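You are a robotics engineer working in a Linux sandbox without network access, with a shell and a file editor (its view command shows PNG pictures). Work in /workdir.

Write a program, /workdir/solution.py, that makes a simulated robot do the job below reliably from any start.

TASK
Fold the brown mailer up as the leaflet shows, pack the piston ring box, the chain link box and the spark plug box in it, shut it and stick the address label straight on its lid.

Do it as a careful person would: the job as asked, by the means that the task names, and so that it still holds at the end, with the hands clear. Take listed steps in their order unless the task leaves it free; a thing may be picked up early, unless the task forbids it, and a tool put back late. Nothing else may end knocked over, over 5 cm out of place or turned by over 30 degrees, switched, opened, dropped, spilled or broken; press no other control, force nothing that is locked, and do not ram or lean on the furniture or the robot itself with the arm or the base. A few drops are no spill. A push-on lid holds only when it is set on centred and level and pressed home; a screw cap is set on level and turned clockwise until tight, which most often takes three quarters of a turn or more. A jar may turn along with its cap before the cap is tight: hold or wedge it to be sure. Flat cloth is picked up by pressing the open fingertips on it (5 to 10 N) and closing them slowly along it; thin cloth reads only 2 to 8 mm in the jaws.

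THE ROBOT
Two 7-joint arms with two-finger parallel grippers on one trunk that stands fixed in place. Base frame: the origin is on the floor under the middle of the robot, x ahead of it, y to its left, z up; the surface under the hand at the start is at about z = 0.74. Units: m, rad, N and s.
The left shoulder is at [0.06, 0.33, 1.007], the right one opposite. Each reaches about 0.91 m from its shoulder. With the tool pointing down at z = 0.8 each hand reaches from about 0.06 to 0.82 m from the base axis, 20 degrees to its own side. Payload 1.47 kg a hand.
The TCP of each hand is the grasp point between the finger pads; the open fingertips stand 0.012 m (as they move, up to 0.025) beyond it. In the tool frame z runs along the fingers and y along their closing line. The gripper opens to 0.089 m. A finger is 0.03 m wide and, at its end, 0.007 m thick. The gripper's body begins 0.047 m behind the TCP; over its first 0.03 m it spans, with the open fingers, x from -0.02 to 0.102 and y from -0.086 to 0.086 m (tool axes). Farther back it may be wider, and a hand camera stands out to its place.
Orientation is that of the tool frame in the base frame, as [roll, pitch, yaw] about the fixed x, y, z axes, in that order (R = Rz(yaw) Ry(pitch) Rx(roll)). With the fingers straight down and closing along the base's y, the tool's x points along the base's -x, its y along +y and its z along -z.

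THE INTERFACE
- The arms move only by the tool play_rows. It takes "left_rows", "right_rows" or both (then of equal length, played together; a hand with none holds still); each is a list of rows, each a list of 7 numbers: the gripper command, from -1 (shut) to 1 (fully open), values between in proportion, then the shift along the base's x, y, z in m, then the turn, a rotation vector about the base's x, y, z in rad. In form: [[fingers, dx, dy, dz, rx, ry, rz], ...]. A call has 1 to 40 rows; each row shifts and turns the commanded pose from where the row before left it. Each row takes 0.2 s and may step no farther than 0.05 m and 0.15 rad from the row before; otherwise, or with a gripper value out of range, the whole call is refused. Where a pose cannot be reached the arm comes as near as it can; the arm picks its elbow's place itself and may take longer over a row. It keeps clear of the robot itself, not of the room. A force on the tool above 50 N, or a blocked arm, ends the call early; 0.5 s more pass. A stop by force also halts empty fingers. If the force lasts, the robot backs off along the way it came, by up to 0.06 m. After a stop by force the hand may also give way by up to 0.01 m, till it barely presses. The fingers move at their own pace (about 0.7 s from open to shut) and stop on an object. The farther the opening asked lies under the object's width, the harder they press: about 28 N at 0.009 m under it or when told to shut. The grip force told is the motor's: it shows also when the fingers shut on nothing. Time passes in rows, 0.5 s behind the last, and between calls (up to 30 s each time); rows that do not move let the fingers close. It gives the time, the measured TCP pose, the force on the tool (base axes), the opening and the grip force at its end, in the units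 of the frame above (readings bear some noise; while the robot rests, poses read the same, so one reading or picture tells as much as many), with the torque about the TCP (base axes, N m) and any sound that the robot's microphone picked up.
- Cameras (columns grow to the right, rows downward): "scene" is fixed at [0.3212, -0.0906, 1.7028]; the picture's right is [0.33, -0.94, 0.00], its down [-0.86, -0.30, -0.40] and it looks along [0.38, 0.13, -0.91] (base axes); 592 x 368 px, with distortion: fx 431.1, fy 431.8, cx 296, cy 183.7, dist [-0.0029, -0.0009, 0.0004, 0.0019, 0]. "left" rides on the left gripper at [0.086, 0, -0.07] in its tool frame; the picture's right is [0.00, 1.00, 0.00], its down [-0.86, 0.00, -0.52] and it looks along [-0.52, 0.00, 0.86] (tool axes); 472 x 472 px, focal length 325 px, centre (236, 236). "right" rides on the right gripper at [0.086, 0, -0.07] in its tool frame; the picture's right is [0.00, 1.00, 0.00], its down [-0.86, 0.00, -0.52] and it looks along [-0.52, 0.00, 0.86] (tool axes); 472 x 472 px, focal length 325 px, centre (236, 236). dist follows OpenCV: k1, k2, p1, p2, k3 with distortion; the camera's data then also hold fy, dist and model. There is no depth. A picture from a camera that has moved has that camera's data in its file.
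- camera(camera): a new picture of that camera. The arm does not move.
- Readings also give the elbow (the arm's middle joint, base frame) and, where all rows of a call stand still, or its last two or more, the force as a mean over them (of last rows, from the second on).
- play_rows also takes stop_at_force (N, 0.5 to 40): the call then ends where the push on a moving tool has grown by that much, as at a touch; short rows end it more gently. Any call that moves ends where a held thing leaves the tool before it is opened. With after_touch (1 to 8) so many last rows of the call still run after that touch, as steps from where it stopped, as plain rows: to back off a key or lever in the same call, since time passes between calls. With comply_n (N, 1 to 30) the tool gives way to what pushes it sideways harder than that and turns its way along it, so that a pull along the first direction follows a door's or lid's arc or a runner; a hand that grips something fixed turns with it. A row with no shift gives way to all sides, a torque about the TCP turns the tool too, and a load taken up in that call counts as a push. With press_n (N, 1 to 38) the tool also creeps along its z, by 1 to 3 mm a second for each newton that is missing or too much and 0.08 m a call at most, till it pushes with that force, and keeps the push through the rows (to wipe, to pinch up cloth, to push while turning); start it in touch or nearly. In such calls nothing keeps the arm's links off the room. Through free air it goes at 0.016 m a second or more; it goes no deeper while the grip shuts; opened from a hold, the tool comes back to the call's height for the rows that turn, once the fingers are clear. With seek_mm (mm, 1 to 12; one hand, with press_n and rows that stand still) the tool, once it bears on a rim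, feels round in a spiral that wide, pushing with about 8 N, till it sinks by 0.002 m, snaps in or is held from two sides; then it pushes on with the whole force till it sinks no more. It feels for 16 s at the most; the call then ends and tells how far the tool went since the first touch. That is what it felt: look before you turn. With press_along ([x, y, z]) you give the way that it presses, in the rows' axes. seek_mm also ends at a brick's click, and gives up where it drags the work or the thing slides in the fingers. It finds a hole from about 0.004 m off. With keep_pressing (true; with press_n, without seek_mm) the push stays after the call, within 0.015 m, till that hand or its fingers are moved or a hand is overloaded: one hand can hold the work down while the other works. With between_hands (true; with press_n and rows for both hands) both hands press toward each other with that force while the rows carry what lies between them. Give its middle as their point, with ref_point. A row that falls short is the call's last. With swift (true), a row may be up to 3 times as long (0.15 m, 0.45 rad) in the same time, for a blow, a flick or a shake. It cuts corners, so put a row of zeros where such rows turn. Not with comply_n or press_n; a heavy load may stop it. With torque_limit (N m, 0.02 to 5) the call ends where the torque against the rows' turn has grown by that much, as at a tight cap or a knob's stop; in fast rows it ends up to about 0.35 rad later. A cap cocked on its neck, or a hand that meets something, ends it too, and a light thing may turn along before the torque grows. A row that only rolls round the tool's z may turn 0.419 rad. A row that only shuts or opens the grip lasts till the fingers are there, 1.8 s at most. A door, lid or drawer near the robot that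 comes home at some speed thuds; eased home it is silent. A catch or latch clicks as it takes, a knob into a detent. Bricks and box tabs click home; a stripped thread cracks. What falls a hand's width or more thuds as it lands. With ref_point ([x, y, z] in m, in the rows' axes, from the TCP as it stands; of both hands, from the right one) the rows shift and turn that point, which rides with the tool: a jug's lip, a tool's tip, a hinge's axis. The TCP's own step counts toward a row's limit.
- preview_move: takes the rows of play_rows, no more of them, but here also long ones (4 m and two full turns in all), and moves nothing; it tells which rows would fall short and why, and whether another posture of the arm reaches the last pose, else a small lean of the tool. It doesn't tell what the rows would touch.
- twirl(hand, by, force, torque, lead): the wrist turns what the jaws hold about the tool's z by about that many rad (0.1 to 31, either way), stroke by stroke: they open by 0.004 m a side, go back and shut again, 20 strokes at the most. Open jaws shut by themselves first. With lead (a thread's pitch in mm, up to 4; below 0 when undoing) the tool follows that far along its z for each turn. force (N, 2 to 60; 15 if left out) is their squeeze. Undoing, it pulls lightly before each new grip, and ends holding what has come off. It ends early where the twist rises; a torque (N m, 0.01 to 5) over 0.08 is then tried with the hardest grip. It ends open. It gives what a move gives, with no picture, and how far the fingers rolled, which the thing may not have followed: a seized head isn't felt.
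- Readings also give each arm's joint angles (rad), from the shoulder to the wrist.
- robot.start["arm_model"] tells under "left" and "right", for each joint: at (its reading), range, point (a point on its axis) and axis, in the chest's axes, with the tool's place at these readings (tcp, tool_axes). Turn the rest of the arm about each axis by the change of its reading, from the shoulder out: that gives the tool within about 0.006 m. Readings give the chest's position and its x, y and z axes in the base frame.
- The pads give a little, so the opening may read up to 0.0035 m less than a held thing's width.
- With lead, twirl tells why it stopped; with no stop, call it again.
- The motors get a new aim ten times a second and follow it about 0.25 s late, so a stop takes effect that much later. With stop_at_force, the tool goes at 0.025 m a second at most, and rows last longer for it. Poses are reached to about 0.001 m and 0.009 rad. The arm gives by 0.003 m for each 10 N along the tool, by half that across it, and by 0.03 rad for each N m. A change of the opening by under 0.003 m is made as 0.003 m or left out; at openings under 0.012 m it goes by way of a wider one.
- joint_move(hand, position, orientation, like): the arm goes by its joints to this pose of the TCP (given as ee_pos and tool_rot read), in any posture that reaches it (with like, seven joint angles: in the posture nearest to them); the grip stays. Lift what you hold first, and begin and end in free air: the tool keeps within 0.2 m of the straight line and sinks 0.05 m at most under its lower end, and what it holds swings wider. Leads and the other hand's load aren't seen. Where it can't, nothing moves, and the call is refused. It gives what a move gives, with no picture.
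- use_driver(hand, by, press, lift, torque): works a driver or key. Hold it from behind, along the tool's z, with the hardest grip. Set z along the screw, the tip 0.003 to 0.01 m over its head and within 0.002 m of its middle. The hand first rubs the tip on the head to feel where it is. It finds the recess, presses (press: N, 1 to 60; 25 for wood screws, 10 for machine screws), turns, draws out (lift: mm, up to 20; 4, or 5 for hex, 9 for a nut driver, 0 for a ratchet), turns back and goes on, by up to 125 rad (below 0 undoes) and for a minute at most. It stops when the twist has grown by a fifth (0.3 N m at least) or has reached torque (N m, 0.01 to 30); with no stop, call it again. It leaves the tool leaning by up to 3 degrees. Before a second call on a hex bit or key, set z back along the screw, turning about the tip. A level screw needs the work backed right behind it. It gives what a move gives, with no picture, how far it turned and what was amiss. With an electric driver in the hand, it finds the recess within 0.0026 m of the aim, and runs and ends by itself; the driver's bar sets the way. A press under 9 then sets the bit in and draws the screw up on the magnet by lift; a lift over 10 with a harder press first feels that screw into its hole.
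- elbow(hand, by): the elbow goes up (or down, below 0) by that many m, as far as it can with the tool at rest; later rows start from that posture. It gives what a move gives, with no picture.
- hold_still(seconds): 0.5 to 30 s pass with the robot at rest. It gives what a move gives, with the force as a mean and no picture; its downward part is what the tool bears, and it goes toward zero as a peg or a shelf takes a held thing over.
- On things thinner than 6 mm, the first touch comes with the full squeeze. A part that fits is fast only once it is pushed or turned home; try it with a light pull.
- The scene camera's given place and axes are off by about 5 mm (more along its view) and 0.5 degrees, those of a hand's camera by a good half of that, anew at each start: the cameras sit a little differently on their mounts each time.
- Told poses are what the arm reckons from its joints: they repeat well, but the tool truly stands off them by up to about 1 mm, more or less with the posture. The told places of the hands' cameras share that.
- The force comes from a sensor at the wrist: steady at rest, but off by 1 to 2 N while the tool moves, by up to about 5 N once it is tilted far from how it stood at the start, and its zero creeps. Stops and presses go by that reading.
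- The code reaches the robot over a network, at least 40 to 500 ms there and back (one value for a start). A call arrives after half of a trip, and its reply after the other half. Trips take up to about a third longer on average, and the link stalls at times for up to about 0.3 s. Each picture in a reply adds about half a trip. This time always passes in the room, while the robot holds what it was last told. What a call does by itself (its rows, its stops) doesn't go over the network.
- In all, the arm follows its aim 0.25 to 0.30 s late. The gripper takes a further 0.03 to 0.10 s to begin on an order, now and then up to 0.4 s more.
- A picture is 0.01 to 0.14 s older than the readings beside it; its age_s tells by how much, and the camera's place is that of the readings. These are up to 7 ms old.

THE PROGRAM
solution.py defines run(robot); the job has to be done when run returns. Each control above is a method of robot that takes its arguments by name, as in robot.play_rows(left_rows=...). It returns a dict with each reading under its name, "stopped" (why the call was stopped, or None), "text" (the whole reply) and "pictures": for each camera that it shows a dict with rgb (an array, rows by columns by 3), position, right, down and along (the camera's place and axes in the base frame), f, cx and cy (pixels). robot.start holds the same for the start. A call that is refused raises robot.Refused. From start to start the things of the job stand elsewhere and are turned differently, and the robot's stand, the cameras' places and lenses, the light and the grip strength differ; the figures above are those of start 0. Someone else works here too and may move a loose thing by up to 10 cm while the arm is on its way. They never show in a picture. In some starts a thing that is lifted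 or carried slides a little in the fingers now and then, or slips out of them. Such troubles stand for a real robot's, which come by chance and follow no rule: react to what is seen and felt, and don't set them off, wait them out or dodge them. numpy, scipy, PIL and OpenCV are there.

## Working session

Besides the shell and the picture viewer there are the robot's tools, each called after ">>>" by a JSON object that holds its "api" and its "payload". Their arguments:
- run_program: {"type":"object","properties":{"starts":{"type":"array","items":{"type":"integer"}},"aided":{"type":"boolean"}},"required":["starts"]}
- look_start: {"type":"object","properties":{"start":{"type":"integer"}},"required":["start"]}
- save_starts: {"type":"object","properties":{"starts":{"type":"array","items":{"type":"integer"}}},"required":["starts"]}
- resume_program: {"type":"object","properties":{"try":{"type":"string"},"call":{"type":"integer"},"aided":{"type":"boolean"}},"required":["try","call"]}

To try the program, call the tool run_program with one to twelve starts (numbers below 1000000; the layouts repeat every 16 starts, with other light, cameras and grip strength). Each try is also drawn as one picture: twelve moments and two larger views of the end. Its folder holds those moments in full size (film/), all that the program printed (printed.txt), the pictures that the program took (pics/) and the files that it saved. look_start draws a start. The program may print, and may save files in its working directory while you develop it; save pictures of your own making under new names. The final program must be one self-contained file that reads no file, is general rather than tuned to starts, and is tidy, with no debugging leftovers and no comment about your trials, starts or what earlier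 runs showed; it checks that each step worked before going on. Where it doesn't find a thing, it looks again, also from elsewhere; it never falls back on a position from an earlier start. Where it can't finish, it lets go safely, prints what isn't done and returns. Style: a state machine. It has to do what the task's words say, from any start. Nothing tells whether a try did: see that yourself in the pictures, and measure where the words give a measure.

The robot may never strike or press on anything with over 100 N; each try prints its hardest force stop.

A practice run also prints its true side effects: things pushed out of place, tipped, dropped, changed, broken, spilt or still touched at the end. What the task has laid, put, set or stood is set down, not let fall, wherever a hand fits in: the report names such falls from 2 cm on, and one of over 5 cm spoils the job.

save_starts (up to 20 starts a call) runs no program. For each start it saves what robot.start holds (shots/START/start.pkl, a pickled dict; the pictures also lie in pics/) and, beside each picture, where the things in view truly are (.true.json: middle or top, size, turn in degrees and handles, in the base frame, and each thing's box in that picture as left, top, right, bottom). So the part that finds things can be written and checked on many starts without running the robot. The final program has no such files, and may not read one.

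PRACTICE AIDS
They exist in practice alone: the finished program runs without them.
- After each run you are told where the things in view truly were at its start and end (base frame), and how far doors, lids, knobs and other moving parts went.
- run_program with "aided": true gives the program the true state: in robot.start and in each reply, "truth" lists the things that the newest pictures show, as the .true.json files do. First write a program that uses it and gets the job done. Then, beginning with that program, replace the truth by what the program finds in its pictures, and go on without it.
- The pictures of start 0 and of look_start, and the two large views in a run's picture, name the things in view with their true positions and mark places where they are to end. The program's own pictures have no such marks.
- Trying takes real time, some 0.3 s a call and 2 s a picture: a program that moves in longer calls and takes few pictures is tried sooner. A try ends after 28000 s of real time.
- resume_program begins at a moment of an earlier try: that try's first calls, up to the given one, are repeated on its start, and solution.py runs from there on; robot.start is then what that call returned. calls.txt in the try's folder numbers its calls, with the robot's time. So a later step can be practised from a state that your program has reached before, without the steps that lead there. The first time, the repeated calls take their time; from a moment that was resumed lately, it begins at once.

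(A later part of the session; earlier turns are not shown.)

>>> {"api": "resume_program", "payload": {"try": "116_start134", "call": 111, "aided": true}}

```text
start 134: the program ran to its end; ended at 213 s after 0 calls; force stops 0; side effects: parcel is still touched; parcel front is still touched; picture: runs/125_start134/film.png
truly, at the start (base frame, m): brown mailer middle [0.583, -0.064, 0.741], turned -56.0 degrees; piston ring box middle [0.78, 0.231, 0.748], turned 53.0 degrees; brown mailer inside top [0.586, -0.062, 0.743], turned -56.0 degrees; chain link box middle [0.65, 0.247, 0.748], turned 176.0 degrees; spark plug box middle [0.55, 0.238, 0.75], turned -31.0 degrees; address label middle [0.746, -0.373, 0.815], turned -63.0 degrees; brown mailer front wall middle [0.512, -0.111, 0.741], turned to 0.0 degrees (shut 90.0, open 0.0); brown mailer left front ear middle [0.451, -0.018, 0.741], turned to -0.0 degrees (shut 90.0, open 0.0); brown mailer right front ear middle [0.575, -0.203, 0.741], turned to -0.0 degrees (shut 90.0, open 0.0); brown mailer left outer wall middle [0.515, 0.038, 0.741], turned to -0.0 degrees (shut 90.0, open 0.0); brown mailer right outer wall middle [0.651, -0.165, 0.741], turned to -0.0 degrees (shut 90.0, open 0.0); brown mailer left wall top middle [0.495, 0.067, 0.741], turned to 0.0 degrees (shut 90.0, open 0.0); brown mailer right wall top middle [0.671, -0.194, 0.741], turned to 0.0 degrees (shut 90.0, open 0.0); brown mailer left inner wall middle [0.476, 0.095, 0.741], turned to 0.0 degrees (shut 90.0, open 0.0); brown mailer back wall middle [0.654, -0.016, 0.741], turned to -0.0 degrees (shut 90.0, open 0.0); brown mailer right inner wall middle [0.69, -0.223, 0.741], turned to 0.0 degrees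 (shut 90.0, open 0.0)
truly, at the end (base frame, m): brown mailer middle [0.497, -0.005, 0.741], turned -88.0 degrees; piston ring box middle [0.78, 0.231, 0.748], turned 53.0 degrees; brown mailer inside top [0.501, -0.005, 0.743], turned -88.0 degrees; chain link box middle [0.65, 0.247, 0.748], turned 176.0 degrees; spark plug box middle [0.545, 0.259, 0.75], turned -45.0 degrees; address label middle [0.746, -0.373, 0.815], turned -63.0 degrees; brown mailer back wall middle [0.583, -0.002, 0.741], turned to 0.0 degrees (shut 90.0, open 0.0); brown mailer front wall middle [0.413, -0.008, 0.747], turned to 9.8 degrees (shut 90.0, open 0.0); brown mailer right front ear middle [0.418, -0.119, 0.747], turned to 0.0 degrees (shut 90.0, open 0.0); brown mailer right back ear middle [0.585, -0.113, 0.742], turned to 0.0 degrees (shut 90.0, open 0.0); brown mailer right outer wall middle [0.502, -0.127, 0.742], turned to 0.0 degrees (shut 90.0, open 0.0); brown mailer lid middle [0.667, 0.001, 0.742], turned to 0.0 degrees (shut 90.0, open 0.0); brown mailer left outer wall middle [0.493, 0.117, 0.742], turned to 0.0 degrees (shut 90.0, open 0.0); brown mailer right wall top middle [0.503, -0.162, 0.742], turned to -0.1 degrees (shut 90.0, open 0.0); brown mailer left front ear middle [0.41, 0.103, 0.747], turned to 0.0 degrees (shut 90.0, open 0.0); brown mailer right lid wing middle [0.67, -0.102, 0.742], turned to 0.0 degrees (shut 90.0, open 0.0)
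truly, parts that move: brown mailer front wall turns from 90 (shut) to 0 (open) degrees: 0 at the start, -3 to 9.8 on the way, 9.8 at the end; brown mailer left front ear turns from 90 (shut) to 0 (open) degrees: -0 at the start, -0 to -0 on the way, 0 at the end; brown mailer right front ear turns from 90 (shut) to 0 (open) degrees: -0 at the start, -0 to -0 on the way, 0 at the end; brown mailer left outer wall turns from 90 (shut) to 0 (open) degrees: -0 at the start, -0 to -0 on the way, 0 at the end; brown mailer right outer wall turns from 90 (shut) to 0 (open) degrees: -0 at the start, -0 to -0 on the way, 0 at the end; brown mailer left wall top turns from 90 (shut) to 0 (open) degrees: 0 at the start, 0 to 0 on the way, 0 at the end; brown mailer right wall top turns from 90 (shut) to 0 (open) degrees: 0 at the start, -0.1 to 0 on the way, -0.1 at the end; brown mailer left inner wall turns from 90 (shut) to 0 (open) degrees: 0 at the start, 0 to 0 on the way, 0 at the end
[  5. 497.   2.] L [ 18.   34.    8.7 -25.4   8.2 179.7] [-1.1  3.7 31.3] R [  41.  -130.6   10.4   -0.2    0.9  270.2] [ -0.5 -11.2  -1.1] 9.8 [ 1.   0.2 -0.3  2.4  0.1  0.5 -2.5]
```

```bash
cd /workdir && ls src && cat src/[a-y]_*.py > solution.py && python3 -m py_compile solution.py && wc solution.py && awk 'length>120' solution.py | wc -l && diff solution.py final_v3.py | head -150
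```

```text
a_head.py
b_model.py
c_vision.py
d_motion.py
e_plan.py
f_job.py
g_fold.py
h_pack.py
i_shut.py
j_label.py
k_main.py
z_dev.py
 1888 11268 93500 solution.py
0
179c179
<             green = np.where(light > 3.6, hue @ [1, 0.5], 9)
---
>             green = np.where((abs(hue[..., 0] - hue[..., 1]) < 0.3) & (light > 3.6), hue.sum(-1), 9)
928d927
<         enough = 0.8 if kind == 'white' else 0.65
931,932c930,931
<             for spot in ((380, 450), (380, 680), (100, 560)):
<                 if score < enough:
---
>             for spot in ((330, 450), (250, 680), (0, 560)):
>                 if score < 0.65:
935,936c934,935
<                     in_view = self.arms.pose[hand][:2] - (100 * hand, 0)
<                     place, score = search(self.view(hand), kind, shape, in_view, 300, turns, cell, level)
---
>                     under = self.arms.pose[hand][:2]
>                     place, score = search(self.view(hand), kind, shape, under, 300, turns, cell, level)
938c937
<         require(score >= enough, f'the {what} is nowhere to be seen')
---
>         require(score >= 0.65, f'the {what} is nowhere to be seen')
1050,1053d1048
< 
<         def seen_in(view):
<             return search(view, 'card', flat, self.place, 60, self.place[2] + np.arange(-8, 9, 2), 4)[0]
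< 
1056c1051
<         views, before, middle = [], seen_in(self.view()), to_world(self.place, (0, 50))
---
>         views, middle = [], to_world(self.place, (0, 50))
1070,1071c1065,1067
<         places = [seen_in(view) for view in views]
<         require(norm(places[-1] - before) < 12, 'the mailer was moved while it was being measured')
---
>         places = np.array([search(view, 'card', flat, self.place, 60, self.place[2] + np.arange(-8, 9, 2), 4)[0]
>                            for view in views])
>         require(norm(places[-1] - self.place) < 12, 'the mailer was moved while it was being measured')
```

```bash
cd /workdir && cp solution.py final_v4.py && grep -n "def pry" -A75 src/*.py | cut -d- -f3- | head -130
```

```text
src/d_motion.py:288:    def pry(self, hand, edge, push, bearing, radius, force, angles, inward=None, tilt=0):
        """Lifts a panel from the first of the angles on: the side of the finger bears on its edge and swings up.

        edge is where the flat panel ends, push the way in which the finger bears on it, inward the way to the
        crease and radius the distance to that. The finger rolls by tilt, which takes a corner of it under the edge.
        Tells the last of the angles at which the panel was still felt.
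        """
        edge, push, inward = (np.r_[vector, 0.0] for vector in (edge, push, push if inward is None else inward))
        give, correction, rest = self.give(hand, edge), np.zeros(3), angles[0]
        depth = min(radius * sin(rest), 30)

        def load(angle):
            return -force * (push + (push @ inward) * (inward * (cos(angle) - 1) - UP * sin(angle)))

        def pose(angle, off=0, up=0):
            tip = edge + radius * ((1 - cos(angle)) * inward + sin(angle) * UP) - (15 + off) * push
            tip += 0 if off else correction - give @ load(angle)
            tip[2] = min(tip[2] - 0.5, radius * (1.3 * sin(angle) - 0.3 * sin(rest)) - 0.3) - depth
            roll = tilt * np.interp(angle, (0, 12), (0, 1)) * abs(inward[[1, 0]])
            pose = self.leaned_in(hand, [*tip, *roll, bearing], depth)
            pose[2] = max(pose[2], corner_drop(pose) - 0.8) + up
            return pose

        def bearing_force(angle):
            felt, swing = self.force(hand) - idle, inward * sin(angle) + UP * cos(angle)
            error = felt - load(angle)
            change = 0.8 * give @ (error - (error @ swing) * swing)
            correction[:] += change * min(1, 4 / max(norm(change), 1e-6))
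            return felt @ load(angle) / force

        self.go(hand, pose(rest, 9, 15 + depth), gap=0)
        self.go(hand, pose(rest, 9, 4.5), step=8, still=1)
        idle = self.force(hand)
        for below in (2, 5) if depth < 30 else ():
            self.go(hand, pose(rest, 9, -below), step=2, still=1)
            if (self.force(hand) - idle)[2] > 1.5:
                height = corner_drop(self.pose[hand])
                require(self.measured(hand)[2] < height + 4, 'something lies under the fingertip')
                self.note_table(hand, height)
                break
        self.go(hand, pose(rest, 9, 0.2), pose(rest, 2, -0.3), pose(rest), step=3, still=1)
        for attempt in range(6):
            if bearing_force(rest) > 0.8 * force:
                break
            require(attempt < 5, 'the fingertip does not meet the edge')
            correction[2] = 0
            self.go(hand, pose(rest), step=3, still=1)
        self.go(hand, pose(rest, up=-1.5))
        for start, end in zip(angles, angles[1:]):
            self.go(hand, *map(pose, np.linspace(start, end, int((end - start) / 2.5) + 2)[1:]), step=10)
            if bearing_force(end) < 0.2 * force:
                return start
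        return angles[-1]
```

```bash
cd /workdir && grep -n "def front_wall" -A45 src/g_fold.py; cat runs/116_start134/printed.txt 2>/dev/null | head -50; ls runs | tail -5
```

```text
3:    def front_wall(self):
4-        arms = self.arms
5-
6-        def at(y, z):
7-            return [40, y - 15, z, 0, 0, 270]
8-
9-        self.hold_down(LEFT, (-20, 36, 25, 10, 0), 32, (0, 5))
10-        rest = max(self.folds.get('front', 0), 0)
11-        self.expect({'front': 87, ('front ear', LEFT): -15, ('front ear', RIGHT): -15})
12-        arms.go(RIGHT, [175, -100, 200, 0, 0, 270], at(-124, 90), step=45)
13-        if rest < 18:
14-            reached = arms.pry(RIGHT, (40, -116), (0, 1), 270, 62, 13, (rest, rest + 10, rest + 22, 44, 60))
15-            arms.go(RIGHT, at(-124, arms.pose[RIGHT][2]), step=15)
16-            require(reached >= 44, 'the front wall has slipped off the fingertip')
17-        arms.go(RIGHT, at(-124, 1), step=12)
18-        arms.go(RIGHT, at(-106, 1), at(-101, 12), at(-91, 24), at(-58, 30), at(-25, 38), at(-18, 30), at(-15, 21),
19-                step=7)
20-        arms.wait(10)
21-        arms.go(RIGHT, at(-30, 38), at(-75, 40), at(-75, 90), [120, -75, 120, 0, 0, 270], step=20)
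22-        self.review()
23-        require(self.folds['front'] > 78, 'the front wall does not stand')
24-        self.done.add('front_wall')
25-        return self.next_step()
26-
27-    def flap_end(self):
28-        """The angle and the distance at which the tuck flap's end stands from the back wall's crease."""
29-        angles = np.cumsum([self.folds.get(name, 0) for name in ('back', 'lid', 'tuck')])
30-        y, z = np.array([cos(angles), sin(angles)]) @ [63.2, 104.4, 56.1]
31-        return max(np.degrees(np.arctan2(z, y)), 0), np.hypot(y, z)
32-
33-    def back_wall(self):
34-        """Lifts the lid by a wing till the finger can get at the tuck flap's end, and swings the wall up by that."""
35-        arms = self.arms
36-
37-        def left(*poses):
38-            return [arms.leaned_in(LEFT, pose) for pose in mirrored(LEFT, *poses)]
39-
40-        def behind_flap(angle, depth, lean, off=0):
41-            return [35, 69 + off + 223 * cos(angle) + 1.5 * sin(angle), 1.5 + 223 * sin(angle) - depth, lean, 0, 90]
42-
43-        def behind_wall(radius, angle, lean=35):
44-            return [30, 54 + radius * cos(angle) + 1.5 * sin(angle) + 4.8 * cos(lean),
45-                    1.5 + radius * sin(angle) - 1.5 * cos(angle) - 4.8 * sin(lean), 0, lean, 0]
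46-
47-        def let_go_and_look(*shift):
48-            arms.by(LEFT, *shift, step=10)
front_wall: the front wall has slipped off the fingertip
front_wall: the front wall has slipped off the fingertip
front_wall: the front wall has slipped off the fingertip
front_wall: the front wall has slipped off the fingertip
122_start128
122_start134
123_start134
124_start134
125_start134
```

```bash
cd /workdir && ls runs/124_start134 runs/125_start134 | head -40; tail -20 runs/125_start134/printed.txt; sed -n 100,175p runs/116_start134/calls.txt | cut -c1-140
```

```text
runs/124_start134:
calls.txt
film
film.png
printed.txt
solution.py

runs/125_start134:
calls.txt
film
film.png
printed.txt
solution.py
[  5. 497.   2.] L [ 18.   34.    8.7 -25.4   8.2 179.7] [-1.1  3.7 31.3] R [  41.  -130.6   10.4   -0.2    0.9  270.2] [ -0.5 -11.2  -1.1] 9.8 [ 1.   0.2 -0.3  2.4  0.1  0.5 -2.5]
100 190.4 s play_rows
101 191.5 s play_rows
102 191.6 s camera
103 201.3 s play_rows
104 202.3 s play_rows
105 203.5 s play_rows
106 205.5 s play_rows
107 207.2 s play_rows
108 208.4 s play_rows
109 211.0 s play_rows
110 211.8 s play_rows
111 213.4 s play_rows
112 215.1 s play_rows
113 216.1 s play_rows
114 217.5 s play_rows
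115 221.7 s play_rows
116 223.7 s play_rows
117 224.6 s play_rows
118 226.1 s play_rows
119 229.7 s play_rows
120 239.0 s play_rows
121 239.0 s camera
122 240.2 s play_rows
123 240.3 s camera
124 241.5 s play_rows
125 241.5 s camera
126 245.3 s play_rows
127 246.5 s play_rows
128 246.6 s camera
129 246.8 s camera
130 248.5 s play_rows
131 248.6 s camera
132 249.0 s camera
133 250.5 s play_rows
134 253.9 s play_rows
135 253.9 s camera
136 255.7 s play_rows
137 256.9 s play_rows
138 259.2 s play_rows
139 260.4 s play_rows
140 261.6 s play_rows
141 262.6 s play_rows
142 263.6 s play_rows
143 263.7 s camera
144 273.7 s play_rows
145 274.5 s play_rows
146 275.9 s play_rows
147 277.1 s play_rows
148 279.5 s play_rows
149 280.7 s play_rows
150 283.4 s play_rows
151 284.2 s play_rows
152 285.8 s play_rows
153 287.4 s play_rows
154 288.5 s play_rows
155 289.9 s play_rows
156 293.3 s play_rows
157 295.3 s play_rows
158 296.3 s play_rows
159 297.8 s play_rows
160 301.5 s play_rows
161 302.5 s joint_move
162 310.9 s play_rows
163 311.0 s camera
164 312.2 s play_rows
165 312.3 s camera
166 313.5 s play_rows
167 313.6 s camera
168 317.2 s play_rows
169 319.4 s joint_move
170 320.6 s play_rows
171 320.7 s camera
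172 320.9 s camera
173 323.4 s play_rows
174 323.5 s camera
175 323.7 s camera
```

```bash
cd /workdir && cat src/f_job.py
```

```text
# The job

HOME = [175, 10, 250, 0, 0, 0]
ASIDE = [600, 290, 340, 0, 0, 0]
PACKING = {'piston ring box': ((22, 20), 56), 'chain link box': ((-34.5, 22), 32), 'spark plug box': ((0, -25), 78)}
FRONT_GRIP = [30, -54, 46, 40, 0, 0]
LABEL_GRIP = (33, -16.5)
LABEL_ON_LID = (20, 0)
LID_TOP = 64.5
CARRY = 95
SHUT = 78
LEADING_GAP = 46


def lid_axes(angle):
    """Axes of the lid at this angle: across it, from its crease to the flap, and inward."""
    return np.array([[1, 0, 0], [0, -sin(angle), cos(angle)], [0, -cos(angle), -sin(angle)]]).T


def on_lid(angle, across, along, inward):
    return np.array([0, 54, 64.7]) + lid_axes(angle) @ [across, along, inward]


def flap_grip(lid, flap, drawn=19):
    """The pose of the right hand that holds the tuck flap from its end."""
    axes = lid_axes(lid + flap)
    return pose_of(on_lid(lid, 28, 104.4, 0) + drawn * axes[:, 1], axes[:, [0, 2, 1]] * [1, 1, -1], 0)


def one_finger_at(point, finger, gap, lean):
    """The pose with open jaws along y whose near (-1) or far (1) fingertip is at this point."""
    tip = (point - finger * gap / 2 * np.array([0, cos(lean), -sin(lean)])
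           - drawn_back(gap) * np.array([0, sin(lean), cos(lean)]))
    return np.r_[tip, 0, lean, 0]


def leading(lid, flap, lean, off=0):
    """The pose in which the right hand's near fingertip lies on the tuck flap."""
    corner = 4.8 * np.clip((90 - lid - flap - lean) / 10 + 0.5, 0, 1)
    point = on_lid(lid, 15, 104.4, 0) + lid_axes(lid + flap) @ [0, 39, -CARD / 2 - off]
    return one_finger_at(point + [0, corner, 0], -1, LEADING_GAP, lean)


def pressing(lid, gap=WIDE_OPEN, lean=0):
    """The pose in which the right hand's far fingertip lies on the lid."""
    return one_finger_at(on_lid(lid, 15, 68, -CARD / 2), 1, gap, lean)


def held_label(pose, slip):
    """The label in the right hand's jaws; slip is its shift and turn about the fingertips, and how it sags."""
    corners = to_world(slip[:3], block((*LABEL_SIZE, 0))[0] - [*LABEL_GRIP, 0])
    return [pose[:3] + corners @ (tool_axes(pose)[:, [0, 2, 1]] * [1, 1, -1] @ turned(*slip[3:], 0)).T]


def wing_push(angle, lean, off=0):
    """The pose in which a corner of the right fingertip holds the right wing of the upright lid at this angle."""
    behind = lid_axes(0) @ [sin(angle), 0, -cos(angle)]
    axes = tool_axes([0, 0, 0, 35, lean, 0])
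    corner = np.clip(behind @ axes[:, :2] / 0.2, -1, 1) * [15, 4.8]
    return np.r_[on_lid(0, 79.5 + 38 * cos(angle), 56, 38 * sin(angle)) + behind * (CARD / 2 + off)
                 + axes[:, :2] @ corner, 35, lean, 0]


class Job:
    """The state machine: each state is a method that does one step, checks it and names the next state."""

    def __init__(self, robot):
        self.robot, self.arms = robot, Arms(robot)
        self.cameras = {name: Camera() for name in ('scene', 'left', 'right')}
        self.place = self.goal = self.label = self.ground = None
        self.folds, self.loose, self.fixed, self.boxes, self.clicks_before = {}, set(), set(), {}, {}
        self.done, self.side, self.holder, self.carried = set(), RIGHT, None, None

    # Looking

    def view(self, hand=None):
        name = NAME.get(hand, 'scene')
        table = self.arms.table.get(hand, np.mean(list(self.arms.table.values())))
        return View(self.robot.camera(camera=name)['pictures'][name], self.cameras[name], table)

    def step_aside(self):
        arms, frame = self.arms, self.arms.frame
        arms.work_at((0, 0, 0))
        arms.play({hand: [lifted(arms.pose[hand], 280), *mirrored(hand, ASIDE)] for hand in SIDES}, step=45)
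        arms.work_at(frame)

    def find(self, what, kind, shape, turns, cell, level=0.0):
        """Looks over the whole table for a thing: from above, and failing that with each hand from several spots."""
        self.step_aside()
        enough = 0.8 if kind == 'white' else 0.65
        place, score = search(self.view(), kind, shape, np.array([0, 560.0]), 500, turns, cell, level)
        for hand in SIDES:
            for spot in ((380, 450), (380, 680), (100, 560)):
                if score < enough:
                    self.arms.work_at((0, 0, 0))
                    self.arms.go(hand, *mirrored(hand, [*spot, 300, 0, 0, 0]), still=1)
                    in_view = self.arms.pose[hand][:2] - (100 * hand, 0)
                    place, score = search(self.view(hand), kind, shape, in_view, 300, turns, cell, level)
                    self.step_aside()
        require(score >= enough, f'the {what} is nowhere to be seen')
        return place

    def find_box(self, name):
        colour, size = BOXES[name]
        self.boxes[name] = self.find(name, colour, block(size), np.arange(-90, 90, 10), 3, size[2] / 2)

    def find_label(self):
        self.label = self.find('address label', 'white', block((*LABEL_SIZE, 0), FEEDER_HEIGHT),
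                               np.arange(-90, 90, 10), 3, FEEDER_HEIGHT)

    def see(self, hand, kind, shape, near, reach, beyond, level):
        """The exact place of a small thing under a hand's camera, or None."""
        view = self.view(hand)
        if kind != 'white' and 'table' in beyond:
            view.unbleach(kind)
        place, score = search(view, kind, shape, near, reach, near[2] + np.arange(-90, 90, 6), 2, level)
        if score < 0.6:
            return None
        place, unsure, met = fit([view], lambda values: placed(shape, values), place, [10, 10, 10], kind, beyond,
                                 (6, 4, 3))
        return place if met > 0.35 and unsure[:2].max() < 1.5 else None

    def home(self, *hands):
        """Lifts the hands to their spots high up beside the mailer, from where their cameras see it whole."""
        arms = self.arms
        arms.work_at((*self.place[:2], np.clip(self.place[2], -20, 20)))
        goals = {hand: mirrored(hand, HOME)[0] for hand in hands or SIDES}
        arms.play({hand: [lifted(arms.pose[hand], 150), np.r_[goal[:5], arms.pose[hand][5]], goal]
                   for hand, goal in goals.items()}, step=45, still=1)
        for hand in goals:
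            arms.straighten(hand)
        arms.work_at(self.place)

    def expect(self, folds):
        """Notes the angles that a step is about to leave; the next look seeks these creases over their whole range."""
        self.folds.update(folds)
        self.loose |= set(folds)

    def settle(self, folds):
        """Notes creases that are locked from now on."""
        self.folds.update(folds)
        self.fixed |= set(folds)
        self.loose -= set(folds)

    def look(self, *hands):
        """Finds the mailer's place and angles anew, and tells by how much it has moved."""
        hands, free = hands or SIDES, [name for name in self.folds if name not in self.fixed]
        for attempt in range(2):
            views = []
            for shift in (-80, 160, -80) if self.loose or attempt else (0,):
                if shift:
                    self.arms.play({hand: [self.arms.pose[hand] + [0, shift, 0, 0, 0, 0]] for hand in hands},
                                   step=45, still=1)
                if len(views) < 2 * len(hands):
                    views += [self.view(hand) for hand in hands]
            if attempt:
                views.append(self.view())
            folds = scan_folds(views, self.place, self.folds, free if attempt else self.loose)
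            shape = mailer_shape(folds)
            found, _ = search(views[0], 'card', shape, self.place, 140, self.place[2] + np.arange(-33, 34, 3), 4)
            place = max((fit_mailer(views, guess, folds, [])[0] for guess in (self.place, found)),
                        key=lambda place: agreement(views, placed(shape, place)))
            if apart(place, self.place) > 5:
                folds = scan_folds(views, place, self.folds, free if len(views) > 1 else self.loose)
            place, folds, sure = fit_mailer(views, place, folds, free)
            if sure:
                moved = apart(place, self.place)
                self.place = (place + self.place) / 2 if len(views) == 1 and moved < 3 else place
                self.folds, self.loose = folds, set()
                self.arms.work_at(self.place)
                return moved
        raise Trouble('the mailer is not seen as it should be')

    def review(self):
        """Takes both hands off the mailer and looks at it."""
        if self.holder:
            self.arms.ease_off([self.holder], 110)
            self.holder = None
        self.home()
        self.look()

    def astray(self):
        if 'folded' in self.done:
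            return (abs(self.place - self.goal) > [60, 45, 15]).any() or self.place[1] < self.ground.edge + 60
        return (abs(self.place - self.goal) > [22, 20, 6]).any()

    def undisturbed(self):
        """Whether the hands' cameras, from where they are, show card and table where they should be."""
        solids, views = placed(mailer_shape(self.folds), self.place), [self.view(hand) for hand in SIDES]
        return all(np.where(silhouette([view.project(solid) for solid in solids], view.kinds.shape),
                            view.mask('table'), view.mask('card')).mean() < 0.06 for view in views)

    def hold_down(self, hand, spot, force, sideways=(0, 0)):
        """One hand pins the mailer's floor down; the other one looks where it lies, before and after."""
        over, = mirrored(hand, [*spot[:2], 130, *spot[2:]])
        self.arms.go(hand, np.r_[self.arms.pose[hand][:5], over[5]], over, step=45, gap=0, still=1)
        require(self.look(-hand) < 6, 'the mailer was moved')
        self.holder = hand
        for _ in range(2):
            self.arms.press({hand: np.delete(over, 2)}, force, sideways)
            moved = self.look(-hand)
            if moved < 6:
                return
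            require(moved < 15, 'the mailer was moved')
            self.arms.ease_off([hand], 15)
        raise Trouble('the mailer does not lie still')

    # Getting ready

    def survey(self):
        arms, flat = self.arms, mailer_shape({})

        def seen_in(view):
            return search(view, 'card', flat, self.place, 60, self.place[2] + np.arange(-8, 9, 2), 4)[0]

        self.place = self.find('mailer', 'card', flat, np.arange(-180, 180, 5), 6)
        arms.work_at((0, 0, 0))
        views, before, middle = [], seen_in(self.view()), to_world(self.place, (0, 50))
        for hand in SIDES:
            spots = mirrored(hand, *[[hand * self.place[0], self.place[1], z, 0, 0, 0] for z in (200, 30)])
            arms.go(hand, spots[0], arms.pulled_in(hand, spots[1]), step=45, gap=0)
            require(arms.by(hand, 0, 0, -50, step=2.5, stop_at_force=4), 'the table is not felt')
            arms.note_table(hand, CARD)
            arms.by(hand, 0, 0, 240, step=45)
            for bearing, lean, out in ((0, 0, 70), (90, 25, 10), (270, 0, 70)):
                pose, = mirrored(hand, [0, 0, 270, -lean * cos(bearing), -lean * sin(bearing), bearing])
                pose[:2] = middle + out * np.array([cos(pose[5]), sin(pose[5])])
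                arms.go(hand, pose, step=45, still=1)
                views.append(self.view(hand))
            self.step_aside()
        views.append(self.view())
        places = [seen_in(view) for view in views]
        require(norm(places[-1] - before) < 12, 'the mailer was moved while it was being measured')
        self.place, met = calibrate(views, np.median(places, 0))
        require(met > 0.7, 'the pictures of the mailer do not agree')
        for name in BOXES:
            self.find_box(name)
        self.find_label()
        things = [solid for name, place in self.boxes.items() for solid in placed(block(BOXES[name][1]), place)]
        self.ground = Ground(views, things + placed(flat, self.place), self.label)
        self.goal = working_place(self.ground)
        return 'clear_table'

    def swept(self):
        """A map of the distance from all that the flat mailer passes over, and that the fingertips work in."""
        if 'folded' in self.done:
            return self.ground.distances(placed([prism(rectangle(-190, 190, -300, 190), 0, 1)], self.place))
        stops = [self.place, *slide_route(self.ground, self.place, self.goal)]
        places = np.vstack([np.linspace(start, end, 12) for start, end in zip(stops, stops[1:])])
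        work = [prism(rectangle(-255, 255, -25, 25), 0, 1), prism(rectangle(-190, 190, -115, 190), 0, 1),
                prism(rectangle(-120, 0, 0, 250), 0, 1)]
        return self.ground.distances([solid for place in places for solid in placed(mailer_shape({}), place)]
                                     + placed(work, self.goal))

    def in_the_way(self):
        swept = self.swept()
        return [name for name, place in self.boxes.items()
                if self.ground.room(placed(block(BOXES[name][1]), place)[0], swept).min() < 12]

    def clear_table(self):
        """Parks the boxes that lie where the mailer or the fingertips have to go, one at a time."""
        names = self.in_the_way()
        if names:
            self.pick(names[0], 0)
            self.park()
            return 'clear_table'
        if 'front_wall' not in self.done:
            return 'square_up'
        self.review()
        return self.next_step()

    def square_up(self):
        """Drags the mailer to its working place with a fingertip of each hand."""
        arms = self.arms
        for _ in range(10):
            self.review()
            if (abs(self.place - self.goal) < [10, 8, 2.5]).all():
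                return self.next_step()
            way = slide_route(self.ground, self.place, self.goal)[0] - self.place
            way /= np.ceil(max(abs(way[2]) / 45, norm(way[:2]) / 200))
            spots = drag_spots(self.ground, self.folds, self.place, self.place + way)
            bearings = {hand: 90 - 90 * hand - way[2] / 2 for hand in SIDES}
            arms.work_at((0, 0, 0))
            tips = {hand: to_world(self.place, spot) for hand, spot in spots.items()}
            arms.play({hand: [[*tips[hand], 130, 0, 0, bearings[hand]]] for hand in SIDES}, gap=0)
            arms.press({hand: [*tips[hand], 0, 0, bearings[hand]] for hand in SIDES}, 14)
            require(self.undisturbed(), 'the mailer was moved')
            places = np.linspace(self.place, self.place + way, 7)[1:]
            arms.play({hand: [arms.pose[hand] + np.r_[to_world(place, spots[hand]) - tips[hand], 0, 0, 0,
                                                      place[2] - self.place[2]] for place in places]
                       for hand in SIDES}, step=5)
            arms.ease_off(SIDES, 30)
            self.place = self.place + 0.9 * way
        raise Trouble('the mailer does not come to lie square')

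    # Carrying boxes

    def grips(self, name, place, detour):
        """Ways for the left hand to hold a box at this place, as (cost, pose, width), in the world frame.

        detour is the cost of a grip from which the box cannot go straight into the mailer.
        """
        size, others, tall, ways = BOXES[name][1], self.others(name), self.tall(), []
        heading = self.arms.heading(LEFT, place)
        for quarter, lean in product(range(4), (0, 8, -8, 16, -16, 24, -24)):
            width, bearing = size[1 - quarter % 2], heading + wrap(place[2] + 90 * quarter - heading)
            pose = np.r_[place[:2], 40, lean * cos(bearing), lean * sin(bearing), bearing]
            if self.arms.spare_reach(LEFT, pose) < 0:
                continue
            pose[2] = 3.5 + 12 * sin(abs(lean))
            pose[:3] += drawn_back(width) * tool_axes(pose)[:, 2]
            spread, hand = min(width + 20, WIDE_OPEN) / 2, (*place[:2], bearing)
            fingers = to_world(hand, list(product((-15, 0, 15), (-spread - 10, -spread, spread, spread + 10))))
            body = to_world(hand, np.add([(0, -80), (0, 80), (-50, 0), (70, 0), (105, 0)], (90 * sin(lean), 0)))
            cost = (5 * shortfall(np.minimum(self.ground.room(fingers), self.ground.room(fingers, others)), 6)
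                    + 0.5 * shortfall(self.ground.room(body), 20) + shortfall(self.ground.room(body, tall), 15)
                    + 3 * max(abs(bearing - heading) - 160, 0) + abs(lean) + 0.1 * width
                    + detour * (lean != 0 or width != PACKING[name][1]))
            ways.append((cost, pose, width))
        return sorted(ways, key=lambda way: way[0])

    def tall(self):
        """A map of the distance from the mailer once it stands up."""
        standing = [prism(rectangle(-93, 93, -56, 56), 0, 1), prism(rectangle(-135, 135, 56, 150), 0, 1)]
        return self.ground.distances(placed(standing, self.place if self.folds else (0, 2000, 0)))

    def others(self, name):
        """A map of the distance from the other boxes."""
        return self.ground.distances([solid for other, place in self.boxes.items() if other != name
                                      for solid in placed(block(BOXES[other][1]), place)])

    def pick(self, name, detour):
        """Takes a box with the left hand, and notes how the hand stands to it."""
        arms, (colour, size) = self.arms, BOXES[name]
        for attempt in range(5):
            arms.work_at((0, 0, 0))
            ways = self.grips(name, self.boxes[name], detour)
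            require(ways, f'the {name} is out of reach')
            _, pose, width = ways[0]
            over = np.r_[pose[:2], CARRY + 30 * attempt, pose[3:]]
            high = 250 if norm(arms.pose[LEFT][:2] - over[:2]) > 60 else over[2]
            arms.go(LEFT, at_height(arms.pose[LEFT], high), at_height(over, high), over, step=45, still=1,
                    gap=min(width + 20, WIDE_OPEN))
            place = self.see(LEFT, colour, block(size), self.boxes[name], 130, ['table', 'card'], size[2] / 2)
            if place is None:
                self.find_box(name)
                continue
            place[2] = self.boxes[name][2] + wrap(place[2] - self.boxes[name][2], 90 if size[0] == size[1] else 180)
            moved, self.boxes[name] = norm(place[:2] - self.boxes[name][:2]), place
            _, pose, width = min(self.grips(name, place, detour) or [(0, pose, width)],
                                 key=lambda way: way[0] + abs(way[1][5] - over[5]))
            if moved > 25:
                continue
            arms.go(LEFT, at_height(pose, CARRY), at_height(pose, 40), gap=min(width + 20, WIDE_OPEN), still=1)
            blocked = arms.go(LEFT, pose, step=5, stop_at_force=8)
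            if not blocked and abs(arms.grip(LEFT, width - 9) - width) < 4:
                arms.go(LEFT, at_height(pose, 40), step=12, still=1)
                if abs(arms.opening(LEFT) - width) < 4:
                    self.carried = name, width, moved_pose(pose, np.zeros(3), place)
                    return
            arms.grip(LEFT, min(width + 20, WIDE_OPEN))
            arms.go(LEFT, over, step=20)
        raise Trouble(f'the {name} cannot be picked up')

    def still_carried(self):
        if self.carried and abs(self.arms.opening(LEFT) - self.carried[1]) > 4:
            self.carried = None
        return self.carried is not None

    def set_down(self, pose):
        """Lowers the carried box to the pose, by touch, and lets go."""
        arms = self.arms
        require(self.still_carried(), 'a box has slipped out of the jaws')
        if not arms.go(LEFT, at_height(pose, pose[2] + 4), step=5, stop_at_force=5):
            arms.by(LEFT, 0, 0, -6, step=1.5, stop_at_force=3)
        require(arms.pose[LEFT][2] < pose[2] + 24, 'the box has met something on its way down')
        arms.grip(LEFT, self.carried[1] + 5.5)
        self.carried = None
        arms.by(LEFT, 0, 0, 28, step=10)

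    def park(self):
        """Sets the carried box down on a spot that is out of the way and from where it can be packed."""
        arms, ground, (name, _, grip) = self.arms, self.ground, self.carried
        arms.work_at((0, 0, 0))
        places = np.vstack([grid(np.arange(-450, -100, 10), np.arange(ground.edge + 50, 780, 10), bearing - grip[5])
                            .reshape(-1, 3) for bearing in (-45, 0, 45, 90, 135, 180)])
        spots = at_places(places, block(BOXES[name][1])[0])
        cost = (5 * shortfall(ground.room(spots, self.swept()), 20) + 2 * shortfall(ground.room(spots), 35)
                + 3 * shortfall(ground.room(spots, self.others(name)), 38)
                + 0.05 * norm(places[:, :2] - self.boxes[name][:2])
                + 3 * np.maximum(norm(places[:, :2] - SHOULDER[LEFT]) - 690, 0)
                + 0.02 * abs(places[:, 2] + grip[5] - arms.pose[LEFT][5]))
        place = places[min(np.argsort(cost)[:60], key=lambda index: cost[index] + min(
            [way[0] for way in self.grips(name, places[index], 400)] + [500]))]
        pose, height = moved_pose(grip, place), max(arms.pose[LEFT][2], 45)
        arms.go(LEFT, *[arms.pulled_in(LEFT, at_height(stop, height)) for stop in (arms.pose[LEFT], pose)],
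                step=25, still=1)
        self.boxes[name] = place
        self.set_down(pose)
        arms.go(LEFT, at_height(pose, CARRY))
```

```bash
cd /workdir && cat src/k_main.py; cat dev.sh; cat chk.py
```

```text
    # Choosing the step, and getting over troubles

    def next_step(self):
        """The first step that is still to be done, going by the last look."""
        done = self.done
        if self.ground is None:
            return 'survey'
        if 'label laid' in done:
            return 'smooth_label'
        if 'label taken' in done:
            return 'lay_label'
        if 'shut' in done:
            return 'push_parcel' if (abs(self.place - self.goal) > [50, 25, 12]).any() else 'take_label'
        if 'flap creased' in done:
            return 'draw_lid' if self.lid_angle() < 58 else 'press_lid'
        if self.astray():
            return 'shift_mailer' if 'front_wall' in done else 'clear_table'
        for step in ('front_wall', 'back_wall'):
            if step not in done:
                return step
        for self.side in (RIGHT, LEFT):
            for step in ('ears', 'side_wall', 'lock_side'):
                if (step, self.side) not in done:
                    return step
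        if not done >= set(BOXES):
            return 'pack'
        for self.side in (RIGHT, LEFT):
            if self.folds.get(('wing', self.side), 0) < 85:
                return 'fold_wing'
        return 'crease_flap'

    def label_in_hand(self):
        return 'label taken' in self.done and 'label laid' not in self.done

    def back_off(self):
        """Takes the hands out of the work the way they went in; what they carry stays in their jaws."""
        arms = self.arms
        carrying = {LEFT: self.still_carried(), RIGHT: self.label_in_hand()}
        for hand in sorted(SIDES, key=lambda hand: hand == self.holder):
            pinching = arms.gap[hand] < 1 < arms.opening(hand) or (hand == RIGHT and 'label laid' in self.done)
            if pinching and not carrying[hand]:
                arms.grip(hand, 16)
            if hand in arms.pressing:
                with suppress(Trouble):
                    arms.ease_off([hand], 10)
            pose = arms.measured(hand)
            back = np.r_[pose[:3] - 40 * tool_axes(pose)[:, 2], pose[3:]]
            for stop in (back, lifted(back, 120 if hand == LEFT and self.carried else 230)) if pose[2] < 220 else ():
                with suppress(Trouble):
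                    arms.go(hand, stop, step=12)
            if arms.pose[hand][2] > 150:
                arms.straighten(hand)
        self.holder, arms.pressing = None, set()

    def unload(self):
        arms = self.arms
        if self.still_carried():
            self.park()
        if self.label_in_hand():
            arms.work_at(self.label)
            arms.go(RIGHT, *[[*LABEL_GRIP, FEEDER_HEIGHT + above, 0, -66, 0] for above in (90, 6)], step=15)
            arms.grip(RIGHT, 10)
            arms.by(RIGHT, 0, -40, 0, step=5)

    def recover(self):
        """Frees the hands and looks at everything anew."""
        self.back_off()
        if self.ground is None:
            return 'survey'
        if self.still_carried():
            self.arms.work_at(self.place)
            if abs(self.arms.pose[LEFT][0]) < 150 and abs(self.arms.pose[LEFT][1]) < 80:
                self.arms.go(LEFT, [-250, -10, 120, 0, 0, self.arms.pose[LEFT][5]])
            self.park()
        if self.label_in_hand():
            return 'lay_label'
        folded, self.loose = 'folded' in self.done, set(self.folds) - self.fixed
        for name in () if folded else BOXES:
            self.find_box(name)
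        self.review()
        if folded and self.boxes and self.is_inside(self.next_box()):
            return 'reseat'
        return 'clear_table' if not folded and self.in_the_way() else self.next_step()

    def give_up(self):
        """Puts down what the hands hold, takes them away and tells what is left undone."""
        for step in (self.back_off, self.unload, self.step_aside):
            try:
                step()
            except Trouble as trouble:
                print(f'{step.__name__}: {trouble}')
        steps = {'folded': 'folding the mailer', **{name: f'packing the {name}' for name in BOXES},
                 'shut': 'shutting the mailer', 'labelled': 'sticking the label on'}
        print('Not done:', ', '.join(words for step, words in steps.items() if step not in self.done))

    def run(self, state='survey'):
        visits = Counter()
        while state:
            visits[state] += 1
            if visits[state] > 10:
                return self.give_up()
            try:
                state = getattr(self, state)()
            except Trouble as trouble:
                print(f'{state}: {trouble}')
                state = 'recover'


def run(robot):
    Job(robot).run()
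#!/bin/bash
# dev.sh "stopstate,stopstate" ck files...
cd /workdir; cat src/[a-y]_*.py src/z_dev.py > solution.py
python3 - "$@" <<'P'
import sys,os
open('solution.py','a').write(f"MAXTR={os.environ.get('MAXTR',0)}\nOVERRIDE={os.environ.get('OV','')!r}\nSTOP={sys.argv[1].split(',')!r}\nCK={[open(f).read() for f in sys.argv[2:]]!r}\n")
P
python3 -c "import ast;ast.parse(open('solution.py').read())" && (python3 -m pyflakes solution.py 2>/dev/null | head)
"""chk.py RUNNO: per start, the packed mailer and the finished parcel, from the left camera."""
import sys,glob,os,cv2,numpy as np
rows=[]
for d in sorted(glob.glob(f'/workdir/runs/{sys.argv[1]}_start*')):
    L=sorted(glob.glob(d+'/pics/*_left.png'),key=lambda f:int(os.path.basename(f).split('_')[0]))
    def blue(f):
        h=cv2.cvtColor(cv2.imread(f)[170:300,200:330],cv2.COLOR_BGR2HSV); H,S=h[...,0].astype(int),h[...,1]
        return ((H>98)&(H<125)&(S>70)&(h[...,2]>50)).sum()>400
    best=[f for f in L if blue(f)][-1]
    ims=[cv2.resize(cv2.imread(best)[100:380,106:386],(220,220)),cv2.resize(cv2.imread(L[-1])[0:400,36:436],(220,220))]
    im=np.vstack(ims); cv2.putText(im,d.split('start')[1],(4,18),0,.6,(0,255,255),2); rows.append(im)
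cv2.imwrite('/workdir/tmp/chk.png',np.hstack(rows))
```

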